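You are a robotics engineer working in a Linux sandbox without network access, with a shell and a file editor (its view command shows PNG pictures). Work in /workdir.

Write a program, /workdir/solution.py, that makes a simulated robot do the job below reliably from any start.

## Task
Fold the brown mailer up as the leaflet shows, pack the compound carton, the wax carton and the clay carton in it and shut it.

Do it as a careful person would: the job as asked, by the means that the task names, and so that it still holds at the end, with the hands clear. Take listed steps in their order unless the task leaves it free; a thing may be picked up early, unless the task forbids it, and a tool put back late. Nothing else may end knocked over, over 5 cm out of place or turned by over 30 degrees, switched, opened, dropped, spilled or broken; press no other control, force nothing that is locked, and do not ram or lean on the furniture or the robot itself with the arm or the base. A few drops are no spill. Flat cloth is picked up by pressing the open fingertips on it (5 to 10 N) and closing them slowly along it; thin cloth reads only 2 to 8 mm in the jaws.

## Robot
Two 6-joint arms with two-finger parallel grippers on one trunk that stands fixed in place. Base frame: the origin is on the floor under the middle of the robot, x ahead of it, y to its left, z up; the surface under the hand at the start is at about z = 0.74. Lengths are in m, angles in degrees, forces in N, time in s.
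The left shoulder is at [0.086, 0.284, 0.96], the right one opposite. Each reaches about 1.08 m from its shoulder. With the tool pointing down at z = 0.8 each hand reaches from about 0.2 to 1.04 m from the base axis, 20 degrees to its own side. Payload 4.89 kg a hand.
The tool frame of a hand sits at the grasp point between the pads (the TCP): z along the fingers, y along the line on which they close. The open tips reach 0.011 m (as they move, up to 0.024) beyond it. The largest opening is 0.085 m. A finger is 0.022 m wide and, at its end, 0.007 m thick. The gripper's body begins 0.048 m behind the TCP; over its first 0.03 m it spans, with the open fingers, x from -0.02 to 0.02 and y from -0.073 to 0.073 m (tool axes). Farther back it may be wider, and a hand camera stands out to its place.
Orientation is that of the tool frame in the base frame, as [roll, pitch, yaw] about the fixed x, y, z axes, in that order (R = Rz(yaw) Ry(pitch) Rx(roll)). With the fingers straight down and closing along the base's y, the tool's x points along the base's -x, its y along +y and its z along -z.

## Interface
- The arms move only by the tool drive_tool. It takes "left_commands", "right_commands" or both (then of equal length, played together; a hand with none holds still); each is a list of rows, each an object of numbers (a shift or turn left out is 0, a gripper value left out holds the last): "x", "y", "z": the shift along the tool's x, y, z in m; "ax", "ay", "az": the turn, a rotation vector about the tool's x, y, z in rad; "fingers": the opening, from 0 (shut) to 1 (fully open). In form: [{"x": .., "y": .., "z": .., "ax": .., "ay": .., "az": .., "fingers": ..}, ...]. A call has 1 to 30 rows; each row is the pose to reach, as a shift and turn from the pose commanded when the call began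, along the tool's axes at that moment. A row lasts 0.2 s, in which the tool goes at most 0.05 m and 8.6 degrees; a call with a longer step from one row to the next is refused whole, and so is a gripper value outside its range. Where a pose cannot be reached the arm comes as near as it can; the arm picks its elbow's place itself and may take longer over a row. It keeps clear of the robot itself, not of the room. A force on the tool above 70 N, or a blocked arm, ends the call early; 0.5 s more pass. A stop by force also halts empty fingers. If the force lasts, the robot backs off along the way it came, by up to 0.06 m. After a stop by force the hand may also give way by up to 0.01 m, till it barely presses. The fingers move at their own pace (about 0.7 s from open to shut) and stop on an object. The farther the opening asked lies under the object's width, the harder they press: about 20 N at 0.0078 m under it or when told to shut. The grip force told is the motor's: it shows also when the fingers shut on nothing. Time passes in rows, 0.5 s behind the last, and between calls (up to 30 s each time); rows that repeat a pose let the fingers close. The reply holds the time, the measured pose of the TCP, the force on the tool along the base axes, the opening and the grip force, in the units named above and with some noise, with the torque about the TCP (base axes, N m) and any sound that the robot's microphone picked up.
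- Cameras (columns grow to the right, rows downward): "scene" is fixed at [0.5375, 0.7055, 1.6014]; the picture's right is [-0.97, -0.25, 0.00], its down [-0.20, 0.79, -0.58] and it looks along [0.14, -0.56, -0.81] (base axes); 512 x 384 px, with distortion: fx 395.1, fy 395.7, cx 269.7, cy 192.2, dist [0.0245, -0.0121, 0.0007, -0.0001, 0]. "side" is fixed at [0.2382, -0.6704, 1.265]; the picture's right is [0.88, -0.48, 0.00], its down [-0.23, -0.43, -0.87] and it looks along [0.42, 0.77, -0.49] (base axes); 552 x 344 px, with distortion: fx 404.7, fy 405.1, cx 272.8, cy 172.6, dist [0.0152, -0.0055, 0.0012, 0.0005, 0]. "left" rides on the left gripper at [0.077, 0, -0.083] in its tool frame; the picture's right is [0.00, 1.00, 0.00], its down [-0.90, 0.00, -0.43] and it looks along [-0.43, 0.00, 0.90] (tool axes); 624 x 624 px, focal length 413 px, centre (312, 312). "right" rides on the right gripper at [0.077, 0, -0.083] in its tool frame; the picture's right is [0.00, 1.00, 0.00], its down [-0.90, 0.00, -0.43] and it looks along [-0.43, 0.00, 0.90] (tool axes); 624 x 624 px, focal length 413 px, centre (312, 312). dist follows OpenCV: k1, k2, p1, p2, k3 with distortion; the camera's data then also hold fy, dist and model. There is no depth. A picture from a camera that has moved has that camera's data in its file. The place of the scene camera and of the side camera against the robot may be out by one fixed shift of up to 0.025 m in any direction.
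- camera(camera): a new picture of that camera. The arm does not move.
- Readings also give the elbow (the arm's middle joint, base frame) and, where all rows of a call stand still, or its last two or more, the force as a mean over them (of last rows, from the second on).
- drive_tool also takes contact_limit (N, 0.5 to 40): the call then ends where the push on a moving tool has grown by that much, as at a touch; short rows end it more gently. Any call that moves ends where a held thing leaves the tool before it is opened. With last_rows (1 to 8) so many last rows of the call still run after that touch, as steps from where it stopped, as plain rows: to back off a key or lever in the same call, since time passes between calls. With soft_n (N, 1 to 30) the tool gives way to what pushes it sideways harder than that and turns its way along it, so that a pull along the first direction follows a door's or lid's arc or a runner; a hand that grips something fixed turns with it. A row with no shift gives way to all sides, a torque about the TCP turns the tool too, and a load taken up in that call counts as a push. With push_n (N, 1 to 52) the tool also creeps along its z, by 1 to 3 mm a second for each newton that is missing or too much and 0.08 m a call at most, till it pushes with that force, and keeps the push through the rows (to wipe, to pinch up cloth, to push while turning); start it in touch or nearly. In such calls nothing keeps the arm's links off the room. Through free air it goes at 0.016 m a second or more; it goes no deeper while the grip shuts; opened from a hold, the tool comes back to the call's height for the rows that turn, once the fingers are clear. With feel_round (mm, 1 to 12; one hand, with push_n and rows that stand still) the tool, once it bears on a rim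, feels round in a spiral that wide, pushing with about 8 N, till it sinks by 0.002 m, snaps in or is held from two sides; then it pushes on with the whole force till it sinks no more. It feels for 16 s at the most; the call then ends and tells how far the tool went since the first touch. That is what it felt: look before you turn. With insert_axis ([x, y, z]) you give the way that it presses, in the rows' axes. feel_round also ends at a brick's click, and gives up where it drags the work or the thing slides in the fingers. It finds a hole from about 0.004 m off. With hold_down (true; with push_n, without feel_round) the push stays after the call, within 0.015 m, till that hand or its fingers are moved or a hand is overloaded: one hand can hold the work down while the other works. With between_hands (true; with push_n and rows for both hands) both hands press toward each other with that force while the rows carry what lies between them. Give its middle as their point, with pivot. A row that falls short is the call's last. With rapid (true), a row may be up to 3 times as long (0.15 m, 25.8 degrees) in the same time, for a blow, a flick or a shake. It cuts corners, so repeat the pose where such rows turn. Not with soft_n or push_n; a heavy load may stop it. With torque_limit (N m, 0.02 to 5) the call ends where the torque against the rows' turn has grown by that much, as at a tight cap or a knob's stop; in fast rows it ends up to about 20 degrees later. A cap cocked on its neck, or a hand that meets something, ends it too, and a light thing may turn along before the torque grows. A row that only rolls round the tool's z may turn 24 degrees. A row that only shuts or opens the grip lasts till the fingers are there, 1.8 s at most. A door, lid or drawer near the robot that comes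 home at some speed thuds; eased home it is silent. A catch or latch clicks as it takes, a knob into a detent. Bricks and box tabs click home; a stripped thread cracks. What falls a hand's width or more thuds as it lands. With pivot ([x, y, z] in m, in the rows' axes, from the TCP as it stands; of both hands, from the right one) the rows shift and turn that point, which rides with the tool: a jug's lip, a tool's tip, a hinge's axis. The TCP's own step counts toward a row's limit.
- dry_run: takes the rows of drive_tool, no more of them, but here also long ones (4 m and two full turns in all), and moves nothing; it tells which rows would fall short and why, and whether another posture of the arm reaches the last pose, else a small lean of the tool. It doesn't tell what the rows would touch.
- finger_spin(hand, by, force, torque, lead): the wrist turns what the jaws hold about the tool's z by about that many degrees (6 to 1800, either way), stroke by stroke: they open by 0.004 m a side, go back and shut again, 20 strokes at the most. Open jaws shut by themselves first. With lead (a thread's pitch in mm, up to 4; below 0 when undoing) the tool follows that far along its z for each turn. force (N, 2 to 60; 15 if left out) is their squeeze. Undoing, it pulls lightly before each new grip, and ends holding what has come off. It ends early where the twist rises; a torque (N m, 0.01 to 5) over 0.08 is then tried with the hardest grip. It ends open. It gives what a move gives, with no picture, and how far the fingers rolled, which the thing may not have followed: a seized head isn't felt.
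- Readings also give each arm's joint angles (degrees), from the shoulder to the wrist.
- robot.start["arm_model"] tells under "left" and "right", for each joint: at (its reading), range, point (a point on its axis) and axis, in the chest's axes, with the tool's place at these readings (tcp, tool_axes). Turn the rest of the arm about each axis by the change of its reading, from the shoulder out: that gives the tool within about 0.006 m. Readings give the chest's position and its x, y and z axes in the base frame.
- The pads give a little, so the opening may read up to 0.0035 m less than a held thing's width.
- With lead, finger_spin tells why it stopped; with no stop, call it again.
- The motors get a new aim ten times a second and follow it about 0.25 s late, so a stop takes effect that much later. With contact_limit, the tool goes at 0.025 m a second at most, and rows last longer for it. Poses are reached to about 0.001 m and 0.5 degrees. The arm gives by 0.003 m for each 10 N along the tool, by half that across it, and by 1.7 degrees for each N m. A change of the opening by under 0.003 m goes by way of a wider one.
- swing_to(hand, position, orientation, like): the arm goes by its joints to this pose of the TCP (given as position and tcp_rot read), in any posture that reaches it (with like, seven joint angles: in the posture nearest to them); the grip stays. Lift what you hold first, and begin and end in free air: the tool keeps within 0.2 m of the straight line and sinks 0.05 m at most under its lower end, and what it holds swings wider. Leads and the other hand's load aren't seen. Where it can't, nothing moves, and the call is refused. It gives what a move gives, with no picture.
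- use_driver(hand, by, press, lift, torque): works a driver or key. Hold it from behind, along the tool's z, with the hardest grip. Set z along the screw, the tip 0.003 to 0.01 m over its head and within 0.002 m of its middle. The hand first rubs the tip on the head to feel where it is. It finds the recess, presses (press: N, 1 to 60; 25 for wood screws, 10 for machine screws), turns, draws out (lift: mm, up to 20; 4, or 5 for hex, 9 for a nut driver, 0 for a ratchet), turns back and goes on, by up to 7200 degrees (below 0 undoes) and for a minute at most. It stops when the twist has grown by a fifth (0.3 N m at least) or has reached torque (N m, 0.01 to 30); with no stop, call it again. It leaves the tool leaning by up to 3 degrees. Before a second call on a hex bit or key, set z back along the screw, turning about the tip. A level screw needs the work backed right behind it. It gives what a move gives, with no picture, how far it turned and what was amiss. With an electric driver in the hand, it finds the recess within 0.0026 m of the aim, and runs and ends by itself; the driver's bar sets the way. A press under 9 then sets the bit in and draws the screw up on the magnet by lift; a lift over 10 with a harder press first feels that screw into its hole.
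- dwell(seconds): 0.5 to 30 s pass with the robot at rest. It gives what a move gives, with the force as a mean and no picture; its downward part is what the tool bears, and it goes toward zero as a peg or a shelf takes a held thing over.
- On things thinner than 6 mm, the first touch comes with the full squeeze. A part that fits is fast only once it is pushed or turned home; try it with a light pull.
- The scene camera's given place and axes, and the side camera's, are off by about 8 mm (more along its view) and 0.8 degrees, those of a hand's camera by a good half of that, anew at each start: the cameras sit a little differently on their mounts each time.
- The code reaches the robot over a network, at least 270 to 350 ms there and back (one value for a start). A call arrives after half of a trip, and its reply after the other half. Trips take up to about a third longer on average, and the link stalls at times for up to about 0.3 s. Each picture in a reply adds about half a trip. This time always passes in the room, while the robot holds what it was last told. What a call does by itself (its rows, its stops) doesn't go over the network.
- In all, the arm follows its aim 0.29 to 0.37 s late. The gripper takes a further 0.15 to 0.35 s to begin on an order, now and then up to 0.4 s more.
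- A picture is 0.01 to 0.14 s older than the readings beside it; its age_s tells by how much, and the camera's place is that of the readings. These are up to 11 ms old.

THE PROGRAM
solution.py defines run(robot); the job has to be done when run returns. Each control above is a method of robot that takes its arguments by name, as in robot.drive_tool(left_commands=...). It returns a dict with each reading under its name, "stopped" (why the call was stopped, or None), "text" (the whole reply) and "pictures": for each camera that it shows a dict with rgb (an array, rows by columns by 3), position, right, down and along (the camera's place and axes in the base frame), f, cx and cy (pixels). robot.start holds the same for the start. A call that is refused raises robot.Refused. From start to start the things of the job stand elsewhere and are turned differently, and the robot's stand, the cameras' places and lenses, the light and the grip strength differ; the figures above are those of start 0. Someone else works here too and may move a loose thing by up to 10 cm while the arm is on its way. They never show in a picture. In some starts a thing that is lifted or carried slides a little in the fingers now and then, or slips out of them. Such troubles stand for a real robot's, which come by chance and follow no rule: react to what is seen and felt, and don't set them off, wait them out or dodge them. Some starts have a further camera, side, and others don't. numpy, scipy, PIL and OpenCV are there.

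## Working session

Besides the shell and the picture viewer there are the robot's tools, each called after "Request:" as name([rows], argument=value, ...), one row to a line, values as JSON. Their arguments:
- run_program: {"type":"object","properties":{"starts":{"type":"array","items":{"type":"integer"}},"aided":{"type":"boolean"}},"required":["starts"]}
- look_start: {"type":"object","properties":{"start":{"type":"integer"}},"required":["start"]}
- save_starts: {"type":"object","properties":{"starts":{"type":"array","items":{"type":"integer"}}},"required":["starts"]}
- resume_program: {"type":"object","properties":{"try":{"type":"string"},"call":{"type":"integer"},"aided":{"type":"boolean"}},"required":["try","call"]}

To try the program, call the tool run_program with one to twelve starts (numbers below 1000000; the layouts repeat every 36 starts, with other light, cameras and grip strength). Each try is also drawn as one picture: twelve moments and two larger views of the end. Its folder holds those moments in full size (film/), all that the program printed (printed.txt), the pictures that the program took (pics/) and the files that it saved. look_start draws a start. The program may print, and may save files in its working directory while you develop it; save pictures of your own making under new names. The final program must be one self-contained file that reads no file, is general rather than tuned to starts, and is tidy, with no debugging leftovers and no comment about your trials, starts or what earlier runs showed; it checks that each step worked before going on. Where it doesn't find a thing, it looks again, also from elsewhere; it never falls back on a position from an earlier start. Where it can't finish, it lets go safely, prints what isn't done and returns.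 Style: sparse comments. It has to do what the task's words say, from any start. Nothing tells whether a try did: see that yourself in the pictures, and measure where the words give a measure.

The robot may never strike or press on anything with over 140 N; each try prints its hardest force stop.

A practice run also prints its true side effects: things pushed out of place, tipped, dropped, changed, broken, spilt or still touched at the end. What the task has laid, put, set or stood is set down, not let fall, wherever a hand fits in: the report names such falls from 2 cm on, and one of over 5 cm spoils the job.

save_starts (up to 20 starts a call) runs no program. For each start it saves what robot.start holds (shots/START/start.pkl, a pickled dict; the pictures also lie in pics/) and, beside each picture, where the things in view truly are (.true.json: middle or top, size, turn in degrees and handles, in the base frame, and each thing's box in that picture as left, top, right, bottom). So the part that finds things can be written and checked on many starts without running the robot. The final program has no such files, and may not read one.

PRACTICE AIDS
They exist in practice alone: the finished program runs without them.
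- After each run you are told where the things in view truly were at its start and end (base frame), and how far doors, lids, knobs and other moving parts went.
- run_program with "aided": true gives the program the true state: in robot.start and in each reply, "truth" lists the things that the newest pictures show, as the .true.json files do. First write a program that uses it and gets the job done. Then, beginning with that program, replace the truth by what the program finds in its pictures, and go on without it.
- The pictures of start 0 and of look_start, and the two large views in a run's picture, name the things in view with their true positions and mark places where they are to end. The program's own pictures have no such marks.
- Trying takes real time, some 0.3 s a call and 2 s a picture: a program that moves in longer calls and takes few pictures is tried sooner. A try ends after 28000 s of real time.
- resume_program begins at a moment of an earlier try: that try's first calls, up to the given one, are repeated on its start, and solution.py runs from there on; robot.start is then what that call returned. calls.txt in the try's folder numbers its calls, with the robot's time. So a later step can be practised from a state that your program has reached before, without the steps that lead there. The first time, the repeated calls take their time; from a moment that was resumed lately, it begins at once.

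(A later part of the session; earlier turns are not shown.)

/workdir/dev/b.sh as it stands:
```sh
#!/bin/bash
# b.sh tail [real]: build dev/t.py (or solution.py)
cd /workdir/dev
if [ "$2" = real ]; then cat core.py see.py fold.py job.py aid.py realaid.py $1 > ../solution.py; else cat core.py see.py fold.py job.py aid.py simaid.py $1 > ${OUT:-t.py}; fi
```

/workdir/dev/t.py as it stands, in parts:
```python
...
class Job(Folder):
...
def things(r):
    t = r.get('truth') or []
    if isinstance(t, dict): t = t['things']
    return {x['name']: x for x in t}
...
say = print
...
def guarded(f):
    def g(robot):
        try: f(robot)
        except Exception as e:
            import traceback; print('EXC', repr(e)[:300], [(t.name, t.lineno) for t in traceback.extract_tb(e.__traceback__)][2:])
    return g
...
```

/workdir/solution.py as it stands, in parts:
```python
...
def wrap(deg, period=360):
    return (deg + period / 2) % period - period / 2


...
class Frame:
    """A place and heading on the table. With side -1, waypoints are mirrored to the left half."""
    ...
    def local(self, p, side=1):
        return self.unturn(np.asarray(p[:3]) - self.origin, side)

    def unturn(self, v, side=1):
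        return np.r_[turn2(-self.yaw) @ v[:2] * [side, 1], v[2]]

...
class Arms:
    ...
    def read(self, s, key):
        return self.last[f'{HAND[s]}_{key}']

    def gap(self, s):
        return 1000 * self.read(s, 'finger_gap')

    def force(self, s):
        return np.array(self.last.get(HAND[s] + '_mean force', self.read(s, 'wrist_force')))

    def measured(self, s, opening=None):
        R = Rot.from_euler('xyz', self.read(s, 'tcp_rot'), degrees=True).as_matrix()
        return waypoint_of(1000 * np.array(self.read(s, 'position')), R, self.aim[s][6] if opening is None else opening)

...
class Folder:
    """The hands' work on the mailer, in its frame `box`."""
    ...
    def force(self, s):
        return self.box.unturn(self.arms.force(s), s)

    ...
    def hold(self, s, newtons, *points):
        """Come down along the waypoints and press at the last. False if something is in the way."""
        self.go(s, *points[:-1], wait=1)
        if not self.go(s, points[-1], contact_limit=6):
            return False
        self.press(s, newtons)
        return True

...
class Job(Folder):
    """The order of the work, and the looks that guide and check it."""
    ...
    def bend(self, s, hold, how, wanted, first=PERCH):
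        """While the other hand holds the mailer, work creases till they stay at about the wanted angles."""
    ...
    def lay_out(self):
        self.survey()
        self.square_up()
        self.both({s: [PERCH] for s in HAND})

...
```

```bash
cd /workdir; ls runs/030_start114; tail -14 runs/030_start114/calls.txt | cut -c1-700; diff dev/old/c7/fold.py dev/fold.py | head -120
```

```text
calls.txt
film
film.png
pics
printed.txt
solution.py
87 169.2 s drive_tool
88 171.6 s drive_tool
89 174.1 s drive_tool
90 176.6 s drive_tool
91 179.1 s drive_tool
92 180.8 s drive_tool
93 182.9 s drive_tool
94 186.0 s drive_tool
95 186.3 s camera
96 193.5 s drive_tool
97 196.6 s drive_tool
98 198.5 s drive_tool
99 203.2 s drive_tool
100 211.5 s drive_tool
18c18,19
<     return inner_finger(108.2 + r * cos(a) + 6 * sin(a), r * sin(a) - cos(a), np.interp(a, (40, 90), (45, 40)), np.interp(a, (45, 85), (0, 64)))
---
>     lean, opening = np.interp(a, (40, 90), (45, 40)), np.interp(a, (45, 85), (0, 64))
>     return inner_finger(108.2 + r * cos(a) + 6 * sin(a), r * sin(a) - cos(a), lean, opening)
40c41,46
<         self.box, self.angles, self.holder = None, {}, None
---
>         self.box = self.holder = None
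>         self.angles, self.slack = dict.fromkeys(list(PANELS)[1:], 0), {}
> 
>     def expect(self, angles, slack=8):
>         self.angles.update(angles)
>         self.slack.update(dict.fromkeys(angles, slack))
59c65
<             raise Failed('the finger found nothing to touch')
---
>             raise Missed('the finger found nothing to touch')
99c105
<     def lift_edge(self, s, edge, normal, hinge, pose, newtons, marks, lean=0):
---
>     def lift(self, s, edge, normal, hinge, pose, newtons, marks, lean=0):
108c114
<         self.go(s, (*edge - normal * 14, z + 3, *pose), (*edge + normal * 20, z + 3, *pose), (*edge + normal * 20, z - 2.5, *pose), wait=2)
---
>         self.go(s, *((*edge + normal * out, z + up, *pose) for out, up in ((-14, 3), (20, 3), (20, -2.5))), wait=2)
126,127c132,136
<         arms.go(s, *(arms.moved(s, radius * (radial(b - d) - radial(b)) + off * facing(b - d)) for d, off in ((b / 8, 2), (b / 4, 6), (b / 2.5, 25))), wait=1)
<         return reached
---
>         back = (b - b / 8, 2), (b - b / 4, 6), (b - b / 2.5, 25)
>         arms.go(s, *(arms.moved(s, radius * (radial(t) - radial(b)) + off * facing(t)) for t, off in back), wait=1)
>         if reached < marks[-2]:
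>             raise Missed('a panel would not come up')
>         self.log('lifted', 1)
160,163c169,173
<     def lift(self, s, least, *edge):
<         if not any(self.lift_edge(s, *edge) >= least for _ in range(3)):
<             raise Failed('a panel would not come up')
<         self.log('lifted', 1)
---
>     def hold_far(self, s):
>         return self.hold(s, 45, (-10, 45, 25, 0, 25, 5), (-10, 45, 12, 0, 25, 5))
> 
>     def hold_wide(self, s):
>         return self.hold(s, 50, *((10, -8, z, 0, 0, -15, 85) for z in (130, 40, 12)))
168c178
<             self.lift(1, 60, (40, -144), (0, -1), (40, -69), (0,), 11, (20, 40, 60, 80))
---
>             self.lift(1, (40, -144), (0, -1), (40, -69), (0,), 11, (20, 40, 60, 80))
172c182
<         self.go(1, (40, -168, 25, 0, 0, -25), (40, -158, 9, 0, 0, -25), at(16), *map(at, (30, 45, 60, 75, 90, 105, 120, 135)), step=15, wait=2)
---
>         self.go(1, (40, -168, 25, 0, 0, -25), (40, -158, 9, 0, 0, -25), at(16), *map(at, range(30, 136, 15)), step=15, wait=2)
179a190
>         self.expect({'left front ear': -10, 'right front ear': -10})
181a193
>         self.expect({'lid': 0, 'tuck': 0})
183c195
<         self.lift(1, 44, (92, 292), (1, 0), (92, 69), (90, 0, -8), 8, (22, 44, 62), .4)
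---
>         self.lift(1, (92, 292), (1, 0), (92, 69), (90, 0, -8), 8, (22, 44, 62), .4)
193c205,206
<         self.go(1, (230, 100, 200, 45, 30), (190, 250, 130, 90, 40, -5), peg(20, 135), peg(6, 135), peg(6), *map(peg, range(15, 101, 8)), wait=1)
---
>         self.go(1, (230, 100, 200, 45, 30), (190, 250, 130, 90, 40, -5), peg(20, 135), peg(6, 135), peg(6),
>                 *map(peg, range(15, 101, 8)), wait=1)
208c221,223
<         self.go(1, at(128, 64, -30), at(122, 150, 20, 18, 18), at(115, 215, 60, 35, 18), at(95, 232, 70, 40, 15), at(72, 232, 80, 40, 10), at(70, 220, 190, 40, 10), (225, 150, 150, 0, 40, 10), (235, -30, 200, 0, 30), step=35)
---
>         self.go(1, at(128, 64, -30), at(122, 150, 20, 18, 18), at(115, 215, 60, 35, 18), at(95, 232, 70, 40, 15),
>                 at(72, 232, 80, 40, 10), at(70, 220, 190, 40, 10), (225, 150, 150, 0, 40, 10), (235, -30, 200, 0, 30), step=35)
>         self.expect({'left back ear': -6, 'right back ear': -6})
223c238,239
<             self.go(s, (225, end * 110, 90, -90, 59, end * 10), (177, end * 117, 35, *at(end, -30)[3:]), *(at(end, a) for a in range(-30, 100, 15)), step=25, wait=2)
---
>             self.go(s, (225, end * 110, 90, -90, 59, end * 10), (177, end * 117, 35, *at(end, -30)[3:]),
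>                     *(at(end, a) for a in range(-30, 100, 15)), step=25, wait=2)
229a246
>         self.expect({'front': 74, 'back': 71})
239c256,257
<             self.go(s, *((113 - inward, 0, z + (low - z) * k, 90, 0, 0, 85 + (opening - 85) * k) for k, inward in ((0, 0), (.4, 0), (.55, 6), (.7, 12), (1, 12))), wait=3)
---
>             self.go(s, *((113 - inward, 0, z + (low - z) * k, 90, 0, 0, 85 + (opening - 85) * k)
>                          for k, inward in ((0, 0), (.4, 0), (.55, 6), (.7, 12), (1, 12))), wait=3)
245c263
<         return True
---
>         self.expect({'front': 92, 'back': 92, **{name: 90 for name in PANELS if name.endswith('ear')}}, 4)
251a270
>         self.expect({HAND[s] + ' top': 0}, 4)
254c273
<             self.lift(s, 50, (264.5, 0), (1, 0), (186.6, 0), (-90,), 8, (25, 50, 75))
---
>             self.lift(s, (264.5, 0), (1, 0), (186.6, 0), (-90,), 8, (25, 50, 75))
296a316
>         self.expect({HAND[s] + ' outer': 90, HAND[s] + ' top': 92, HAND[s] + ' inner': 87, 'front': 91, 'back': 91}, 1.5)
317,318c337,339
<         if self.arms.tip(s)[2] < place.origin[2] + 29:
<             self.carry(s, over(place, 1, width), step=3, contact_limit=4)
---
>         for _ in range(3):
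>             if 8 < self.arms.tip(s)[2] - place.origin[2] < 32:
>                 self.carry(s, over(place, 1, width), step=3, contact_limit=4)
373c394,395
<             return HINGE + 134.5 * upright(lid) + np.interp(lid, (30, 55), (44, 41)) * upright(lid + tuck) + 1.5 * upright(lid + tuck - 90)
---
>             r = np.interp(lid, (30, 55), (44, 41))
>             return HINGE + 134.5 * upright(lid) + r * upright(lid + tuck) + 1.5 * upright(lid + tuck - 90)
380c402,403
<             return 0, *(a + b) / 2 + (np.interp(tuck, (85, 105), (0, 3)), 0), 90, 0, np.degrees(np.arctan2(b[1] - a[1], a[0] - b[0])), np.linalg.norm(b - a)
---
>             lean = np.degrees(np.arctan2(b[1] - a[1], a[0] - b[0]))
>             return 0, *(a + b) / 2 + (np.interp(tuck, (85, 105), (0, 3)), 0), 90, 0, lean, np.linalg.norm(b - a)
```

View /workdir/runs/030_start114/film.png

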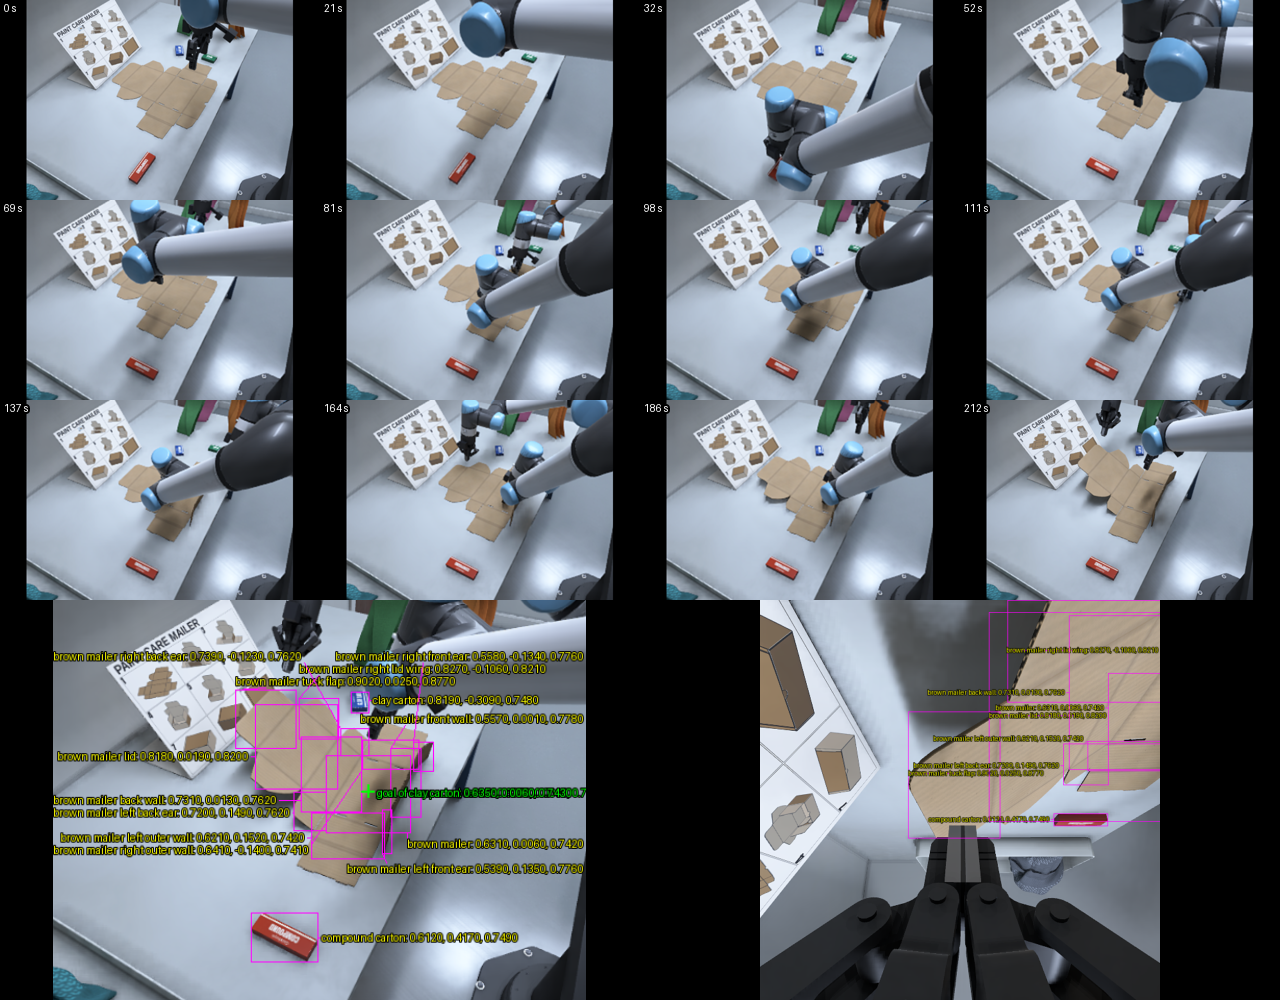

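```bash
cd /workdir; cat dev/aid.py dev/realaid.py dev/d61.py; for r in 028_start54 028_start36 028_start61; do echo $r; grep -n -B12 -A3 " b100" runs/$r/log.txt | cut -c1-260 | head -24; done; diff dev/old/c7/core.py dev/core.py
```

```text
np.set_printoptions(precision=1, suppress=True, linewidth=200)
SHORT = {'front wall': 'F', 'back wall': 'B', 'lid': 'Lid', 'tuck flap': 'Tk', 'left front ear': 'lfe', 'right front ear': 'rfe', 'left back ear': 'lbe', 'right back ear': 'rbe',
         'left outer wall': 'lO', 'right outer wall': 'rO', 'left wall top': 'lT', 'right wall top': 'rT', 'left inner wall': 'lI', 'right inner wall': 'rI', 'left lid wing': 'lW', 'right lid wing': 'rW'}
def things(r):
    t = r.get('truth') or []
    if isinstance(t, dict): t = t['things']
    return {x['name']: x for x in t}
def true_frame(r, name='brown mailer'):
    m = things(r)[name]; return Frame(np.array(m['centre']) * 1000, m['yaw'], 740)
SEEN = {}; FINE = False
say = print
def log(self, tag, snap=0, **kw):
    g, B = self.arms, self.box
    r = g.last; T = things(r)
    s = f"{r['time_s']:5.0f} {tag:8s}"
    for h in (-1, 1):
        if self.holder and self.holder[0] == h and tag != 'hold': continue
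        s += f" {HAND[h][0]}({' '.join(f'{v:.1f}' if i == 2 else f'{v:.0f}' for i, v in enumerate(B.local(g.tip(h))))}) f({' '.join(f'{v:.1f}' for v in B.unturn(g.force(h)))})" + (f' g{g.gap(h):.1f}' if g.gap(h) > 2 else '') if np.linalg.norm(g.force(h)) > .9 or B.local(g.tip(h))[2] < 150 else ''
    now = {v: round(T['brown mailer ' + k]['now'], 1 if FINE else None) for k, v in SHORT.items() if 'brown mailer ' + k in T}
    s += ' | ' + ' '.join(f'{k}{v}' for k, v in now.items() if SEEN.get(k, 0) != v); SEEN.update(now)
    m = T.get('brown mailer')
    if m and B: s += f" | off {B.local(np.array(m['centre']) * 1000)[:2].round()} {wrap(m['yaw'] - B.yaw):.0f}" + (f" tilt{m['tilt']}" if m['tilt'] else '')
    s += ''.join(f' {k}={v}' for k, v in r.items() if 'sound' in k or 'heard' in k)
    if r['stopped'] and 'as much as' not in r['stopped']: s += ' STOP ' + r['stopped'][:60]
    if type(g.robot).__name__ == 'Sim':
        s += '  T ' + ' '.join(f"{k.replace(' ', '')}={max(v):.0f}" for k, v in g.robot.touched.items() if not k.endswith('base')); g.robot.touched = {}
        if snap: g.robot.snap(tag, **kw)
    elif snap > 1: g.picture('scene')
    say(s)
Folder.log = log
LONG = {'front': 'F', 'back': 'B', 'lid': 'Lid', 'tuck': 'Tk', **{f'{h} {n}': h[0] + k for h in ('left', 'right') for n, k in (('front ear', 'fe'), ('back ear', 'be'), ('outer', 'O'), ('top', 'T'), ('inner', 'I'), ('wing', 'W'))}}
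def is_sim(j): return type(j.arms.robot).__name__ == 'Sim'
def true_angles(j):
    T = things(j.arms.last); now = dict(SEEN); now.update({v: T['brown mailer ' + k]['now'] for k, v in SHORT.items() if 'brown mailer ' + k in T})
    return {n: now.get(k, 0) for n, k in LONG.items()}
def guarded(f):
    def g(robot):
        try: f(robot)
        except Exception as e:
            import traceback; print('EXC', repr(e)[:300], [(t.name, t.lineno) for t in traceback.extract_tb(e.__traceback__)][2:])
    return g
run = guarded(run)
import pickle, time
def say(s):
    with open('log.txt', 'a') as f: f.write(s + '\n')
HELP = False
REC, NPIC, SHARE = [], [0], []
def counted(self, s, f=Job.view):
    v = f(self, s); v.n = NPIC[0]; NPIC[0] += 1; v.side = s; return v
Job.view = counted
def noted(*a, f=fit_mailer, **k):
    r = f(*a, **k); SHARE.append(round(float(r[2]), 2)); return r
fit_mailer = noted
def logged_locate(self, views, bent=(), f=Job.locate):
    if self.holder: self.follow()
    rec = dict(n=[v.n for v in views], side=[v.side for v in views], pose=self.box.pose, angles=dict(self.angles), slack=dict(self.slack), bent=list(bent), mounts=self.mounts, time=self.arms.last['time_s'])
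    SHARE.clear(); t0 = time.process_time(); ok = f(self, views, bent)
    if things(self.arms.last).get('brown mailer'):
        t, A = true_frame(self.arms.last), true_angles(self); rec.update(true=t.pose, true_angles=A)
        e = np.r_[t.local(self.box.origin)[:2], wrap(self.box.yaw - t.yaw)]; e0 = np.r_[t.local(np.r_[rec['pose'][:2], 0])[:2], wrap(rec['pose'][2] - t.yaw)]
        wrong = {LONG[n]: (round(self.angles[n]), round(A[n])) for n in A if n in bent or abs(self.angles[n] - A[n]) > 12}
        bad = not ok or np.abs(e[:2]).max() > 3.5 or abs(e[2]) > 1.8
        say(f"{rec['time']:5.0f} LOOK {rec['n']} {SHARE} {time.process_time() - t0:.1f}s prior {e0} err {e} {wrong or ''} {'BAD' * int(bad)}")
        if HELP:
            if bad: self.place_box(t.pose); ok = True
            self.angles.update({n: A[n] for n in A if abs(self.angles[n] - A[n]) > 12})
    else: say(f"{rec['time']:5.0f} LOOK {rec['n']} {SHARE} {self.box.pose} { {LONG[n]: round(self.angles[n]) for n in bent} or ''}")
    REC.append(rec); pickle.dump(REC, open('looks.pkl', 'wb'))
    return ok
Job.locate = logged_locate
def logged_spot(self, views, names, f=Job.spot_cartons):
    f(self, views, names); T = things(self.arms.last); s = ''
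    for n in names:
        c = self.cartons.get(n)
        if c and n + ' carton' in T: t = true_frame(self.arms.last, n + ' carton'); s += f' {n} {c.pose} err {np.r_[c.origin[:2] - t.origin[:2], wrap(c.yaw - t.yaw, 180)]}'
        else: s += f' {n} {c and c.pose}'
    say(f"{self.arms.last['time_s']:5.0f} SPOT {[v.n for v in views]}{s}")
Job.spot_cartons = logged_spot
def logged_move(self, paths, f=Arms.move, **k):
    r = f(self, paths, **k)
    if self.last['stopped'] and 'as much as' not in self.last['stopped'] and not k.get('contact_limit'): say(f"      stop {self.last['stopped'][:90]}")
    if self.last.get('heard'): say(f"      heard {self.last['heard']}")
    return r
Arms.move = logged_move
def run(robot):
    j = Job(robot); j.box = Frame((547.3, -1.9), -87.4, 740); g = j.arms
    j.holder = -1, g.tip(-1)[:2], j.box.origin[:2].copy(), 50
    f = robot.drive_tool
    def show(r):
        g.last = r; m = things(r).get('brown mailer')
        print(f"{r['time_s']:.1f} L{j.box.local(g.tip(-1))} f{j.box.unturn(g.force(-1))} g{g.gap(-1):.1f} R{j.box.local(g.tip(1))} f{j.box.unturn(g.force(1))}", m and (m['centre'][:2], m['yaw'], m['tilt']))
    class R:
        start = robot.start
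        def drive_tool(s, **k): r = f(**k); show(r); return r
    g.robot = R()
    show(robot.start)
    j.go(1, (125, 200, 130, 70, 12), (115, 296, 30, 90, 0, -8))
    print(j.lift_edge(1, (92, 292), (1, 0), (92, 69), (90, 0, -8), 8, (22, 44, 62), .4))
    for _ in range(3): show(robot.dwell(seconds=4))
run = guarded(run)
Folder.log = lambda *a, **k: 0
028_start54
27-  145 f155     r(40 -20 35.7) f(0.9 -11.6 8.0) | F148 lfe-30 rfe-30 | off [1. 0.] 0
28-  147 done     r(50 -121 70.1) f(1.1 0.3 -0.4) | F83 lfe-11 rfe-11 | off [1. 1.] 0
29-  151 LOOK [12] [0.7, 0.7, 0.7] 0.9s prior [-1.  -0.5 -0. ] err [-0.7 -0.5  0.1] {'F': (81, 83)} 
30-  161 LOOK [13] [0.89] 0.1s prior [-0.6  0.5  0.1] err [-0.8 -0.1  0.2]  
31-  172 hold     l(-9 -6 2.9) f(-1.6 5.3 49.1) g86.7 |  | off [ 2. -1.] -0
32-  174 LOOK [14] [0.67, 0.67, 0.67] 1.2s prior [-2.2  0.5  0.2] err [-0.8 -0.3  0.2]  
33-  189 edge     r(102 293 1.3) f(6.3 -0.7 1.4) |  | off [1. 0.] 1
34-  191 lift22   r(101 276 82.9) f(6.7 0.7 -1.1) | B15 Lid10 | off [1. 0.] 1
35-  194 lift44   r(101 230 154.2) f(7.4 0.6 -1.2) | B36 Lid11 | off [1. 0.] 1
36-  197 lift62   r(102 174 196.3) f(7.6 0.7 -1.1) | B54 | off [1. 0.] 1
37-  198 lifted   r(124 248 136.2) f(-0.4 -1.5 -0.5) | B14 Lid-2 Tk1 | off [1. 0.] 1
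38-  204 LOOK [15] [0.76, 0.74, 0.74] 1.3s prior [-0.9 -0.6 -0.8] err [-1.4  0.  -0.2] {'B': (14, 14)} 
39:  213 b100     r(68 62 231.6) f(0.4 1.2 0.6) | B89 Lid9 Tk2 | off [0. 1.] 1
40-  216 rest     r(78 279 109.5) f(-0.6 -0.7 0.0) | B34 Lid0 Tk1 | off [0. 1.] 1
41-  233 hold     l(-225 1 -1.6) f(15.2 0.9 41.3) g87.3 r(77 279 109.4) f(-0.1 0.1 0.1) |  | off [-1.  0.] 1
42-  238 b115     r(21 -5 128.7) f(0.2 -0.0 0.9) | B121 Lid6 lT-1 lI1 | off [-1.  0.] 1
028_start36
45-  261 f155     r(39 -18 37.3) f(0.5 -11.3 7.2) | F148 lfe-29 rfe-29 | off [-1.  1.] 1
46-  263 done     r(49 -120 70.2) f(-0.1 -0.3 0.6) | F82 lfe-11 rfe-11 | off [-1.  1.] 1
47-  267 LOOK [24] [0.79, 0.79, 0.79] 1.0s prior [ 0.9 -0.2 -0.7] err [-0.3 -0.2 -0.5] {'F': (83, 82)} 
48-  276 LOOK [25] [0.93] 0.2s prior [-0.3 -0.2 -0.5] err [-0.2 -0.4 -0.4]  
49-  287 hold     l(-9 -6 3.8) f(-1.2 4.9 50.4) g84.2 |  | off [2. 0.] 0
50-  291 LOOK [26] [0.74, 0.74, 0.74] 1.1s prior [-2.2 -0.2 -0.4] err [-0.7 -0.2 -0.5]  
51-  304 edge     r(103 292 1.0) f(4.9 -0.9 5.8) |  | off [1. 0.] 0
52-  307 lift22   r(102 276 81.1) f(6.9 0.6 -1.3) | B15 Lid10 | off [1. 0.] 0
53-  309 lift44   r(101 230 152.9) f(8.2 1.3 -0.8) | B36 Lid12 | off [ 1. -1.] 0
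54-  312 lift62   r(102 175 195.3) f(8.5 1.1 0.1) | B54 Lid11 | off [ 1. -1.] 0
55-  314 lifted   r(123 249 133.2) f(-0.3 0.1 0.4) | B14 Lid-2 Tk1 | off [-0. -1.] 0
56-  320 LOOK [27] [0.8] 0.2s prior [-1.   0.5 -0.5] err [-1.1  0.3  0.1] {'B': (13, 14)} 
57:  328 b100     r(70 64 232.3) f(0.1 0.8 1.9) | B88 Lid9 Tk2 lfe-10 rfe-10 | off [0. 1.] 1
58-  331 rest     r(79 277 108.7) f(0.7 0.5 0.6) | B34 Lid0 Tk1 | off [0. 1.] 1
59-  348 hold     l(-225 1 5.0) f(10.4 0.7 44.7) g74.0 r(80 279 108.3) f(0.1 0.0 -0.1) |  | off [-0.  2.] 1
60-  352 b115     r(19 -6 130.8) f(0.2 0.7 0.7) | B121 Lid6 lbe-1 lT-1 lI1 | off [-0.  2.] 1
028_start61
22a23,26
> class Missed(Failed):
>     """A failure that is worth another try."""
> 
> 
40c44,45
<     return Rot.from_rotvec([-w[5], w[4], 0], degrees=True).as_matrix() @ Rot.from_euler('z', w[3], degrees=True).as_matrix() @ DOWN
---
>     lean, spin = Rot.from_rotvec([-w[5], w[4], 0], degrees=True), Rot.from_euler('z', w[3], degrees=True)
>     return lean.as_matrix() @ spin.as_matrix() @ DOWN
120c125,126
<                 if all(np.linalg.norm(p - q) < 48 and np.trace(P.T @ Q) > 1 + 2 * cos(8.3) for (p, P), (q, Q) in zip(poses, poses[1:])):
---
>                 if all(np.linalg.norm(p - q) < 48 and np.trace(P.T @ Q) > 1 + 2 * cos(8.3)
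>                        for (p, P), (q, Q) in zip(poses, poses[1:])):
```

```bash
cd /workdir
cat > dev/dh.py <<'EOF'
OPEN = {(666, 9): 85, (692, -12): 85, (632, -86): 80, (684, -87): 80, (687, -185): 72, (635, -1): 72}
def run(robot):
    m = np.array(things(robot.start)['brown mailer']['centre'][:2]) * 1000
    opening = OPEN[min(OPEN, key=lambda k: np.linalg.norm(m - k))]
    print('opening', opening)
    Folder.hold_wide = lambda self, s: self.hold(s, 50, *((10, -8, z, 0, 0, -15, opening) for z in (130, 40, 12)))
    j = Job(robot); g = j.arms
    j.lay_out()
    j.bend(1, j.hold_far, j.front_wall, {'front': 82})
    B = Frame(j.box.origin, j.box.yaw, 740)
    class R:
        start = robot.start
        camera = robot.camera
        def drive_tool(s, **k):
            r = robot.drive_tool(**k); g.last = r; m = things(r).get('brown mailer'); w = g.measured(-1)
            say(f"   > {r['time_s']:.1f} {'L' * ('left_commands' in k)}{'R' * ('right_commands' in k)} L{B.local(w)} att{w[3:6]} aim{B.local(g.aim[-1])} f{B.unturn(g.force(-1))} tq{np.round(g.read(-1, 'ft_torque'), 2).tolist()} g{g.gap(-1):.1f} ff{g.read(-1, 'finger_force')} Rf{B.unturn(g.force(1))} " + (f"{B.local(np.array(m['centre']) * 1000)[:2]} {wrap(m['yaw'] - B.yaw):.0f}" if m else '') + (f" {r['text'][:300]}" if np.linalg.norm(w[:3] - g.aim[-1][:3]) > 20 else ''))
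            return r
    g.robot = R()
    j.bend(1, j.hold_wide, j.lift_lid, {'back': 14})
    j.bend(1, j.hold_wide, j.back_wall, {'back': 78})
run = guarded(run)
EOF
dev/b.sh dh.py real; python3 -c "compile(open('/workdir/solution.py').read(),'s','exec')"
```

```text
(no output)
```

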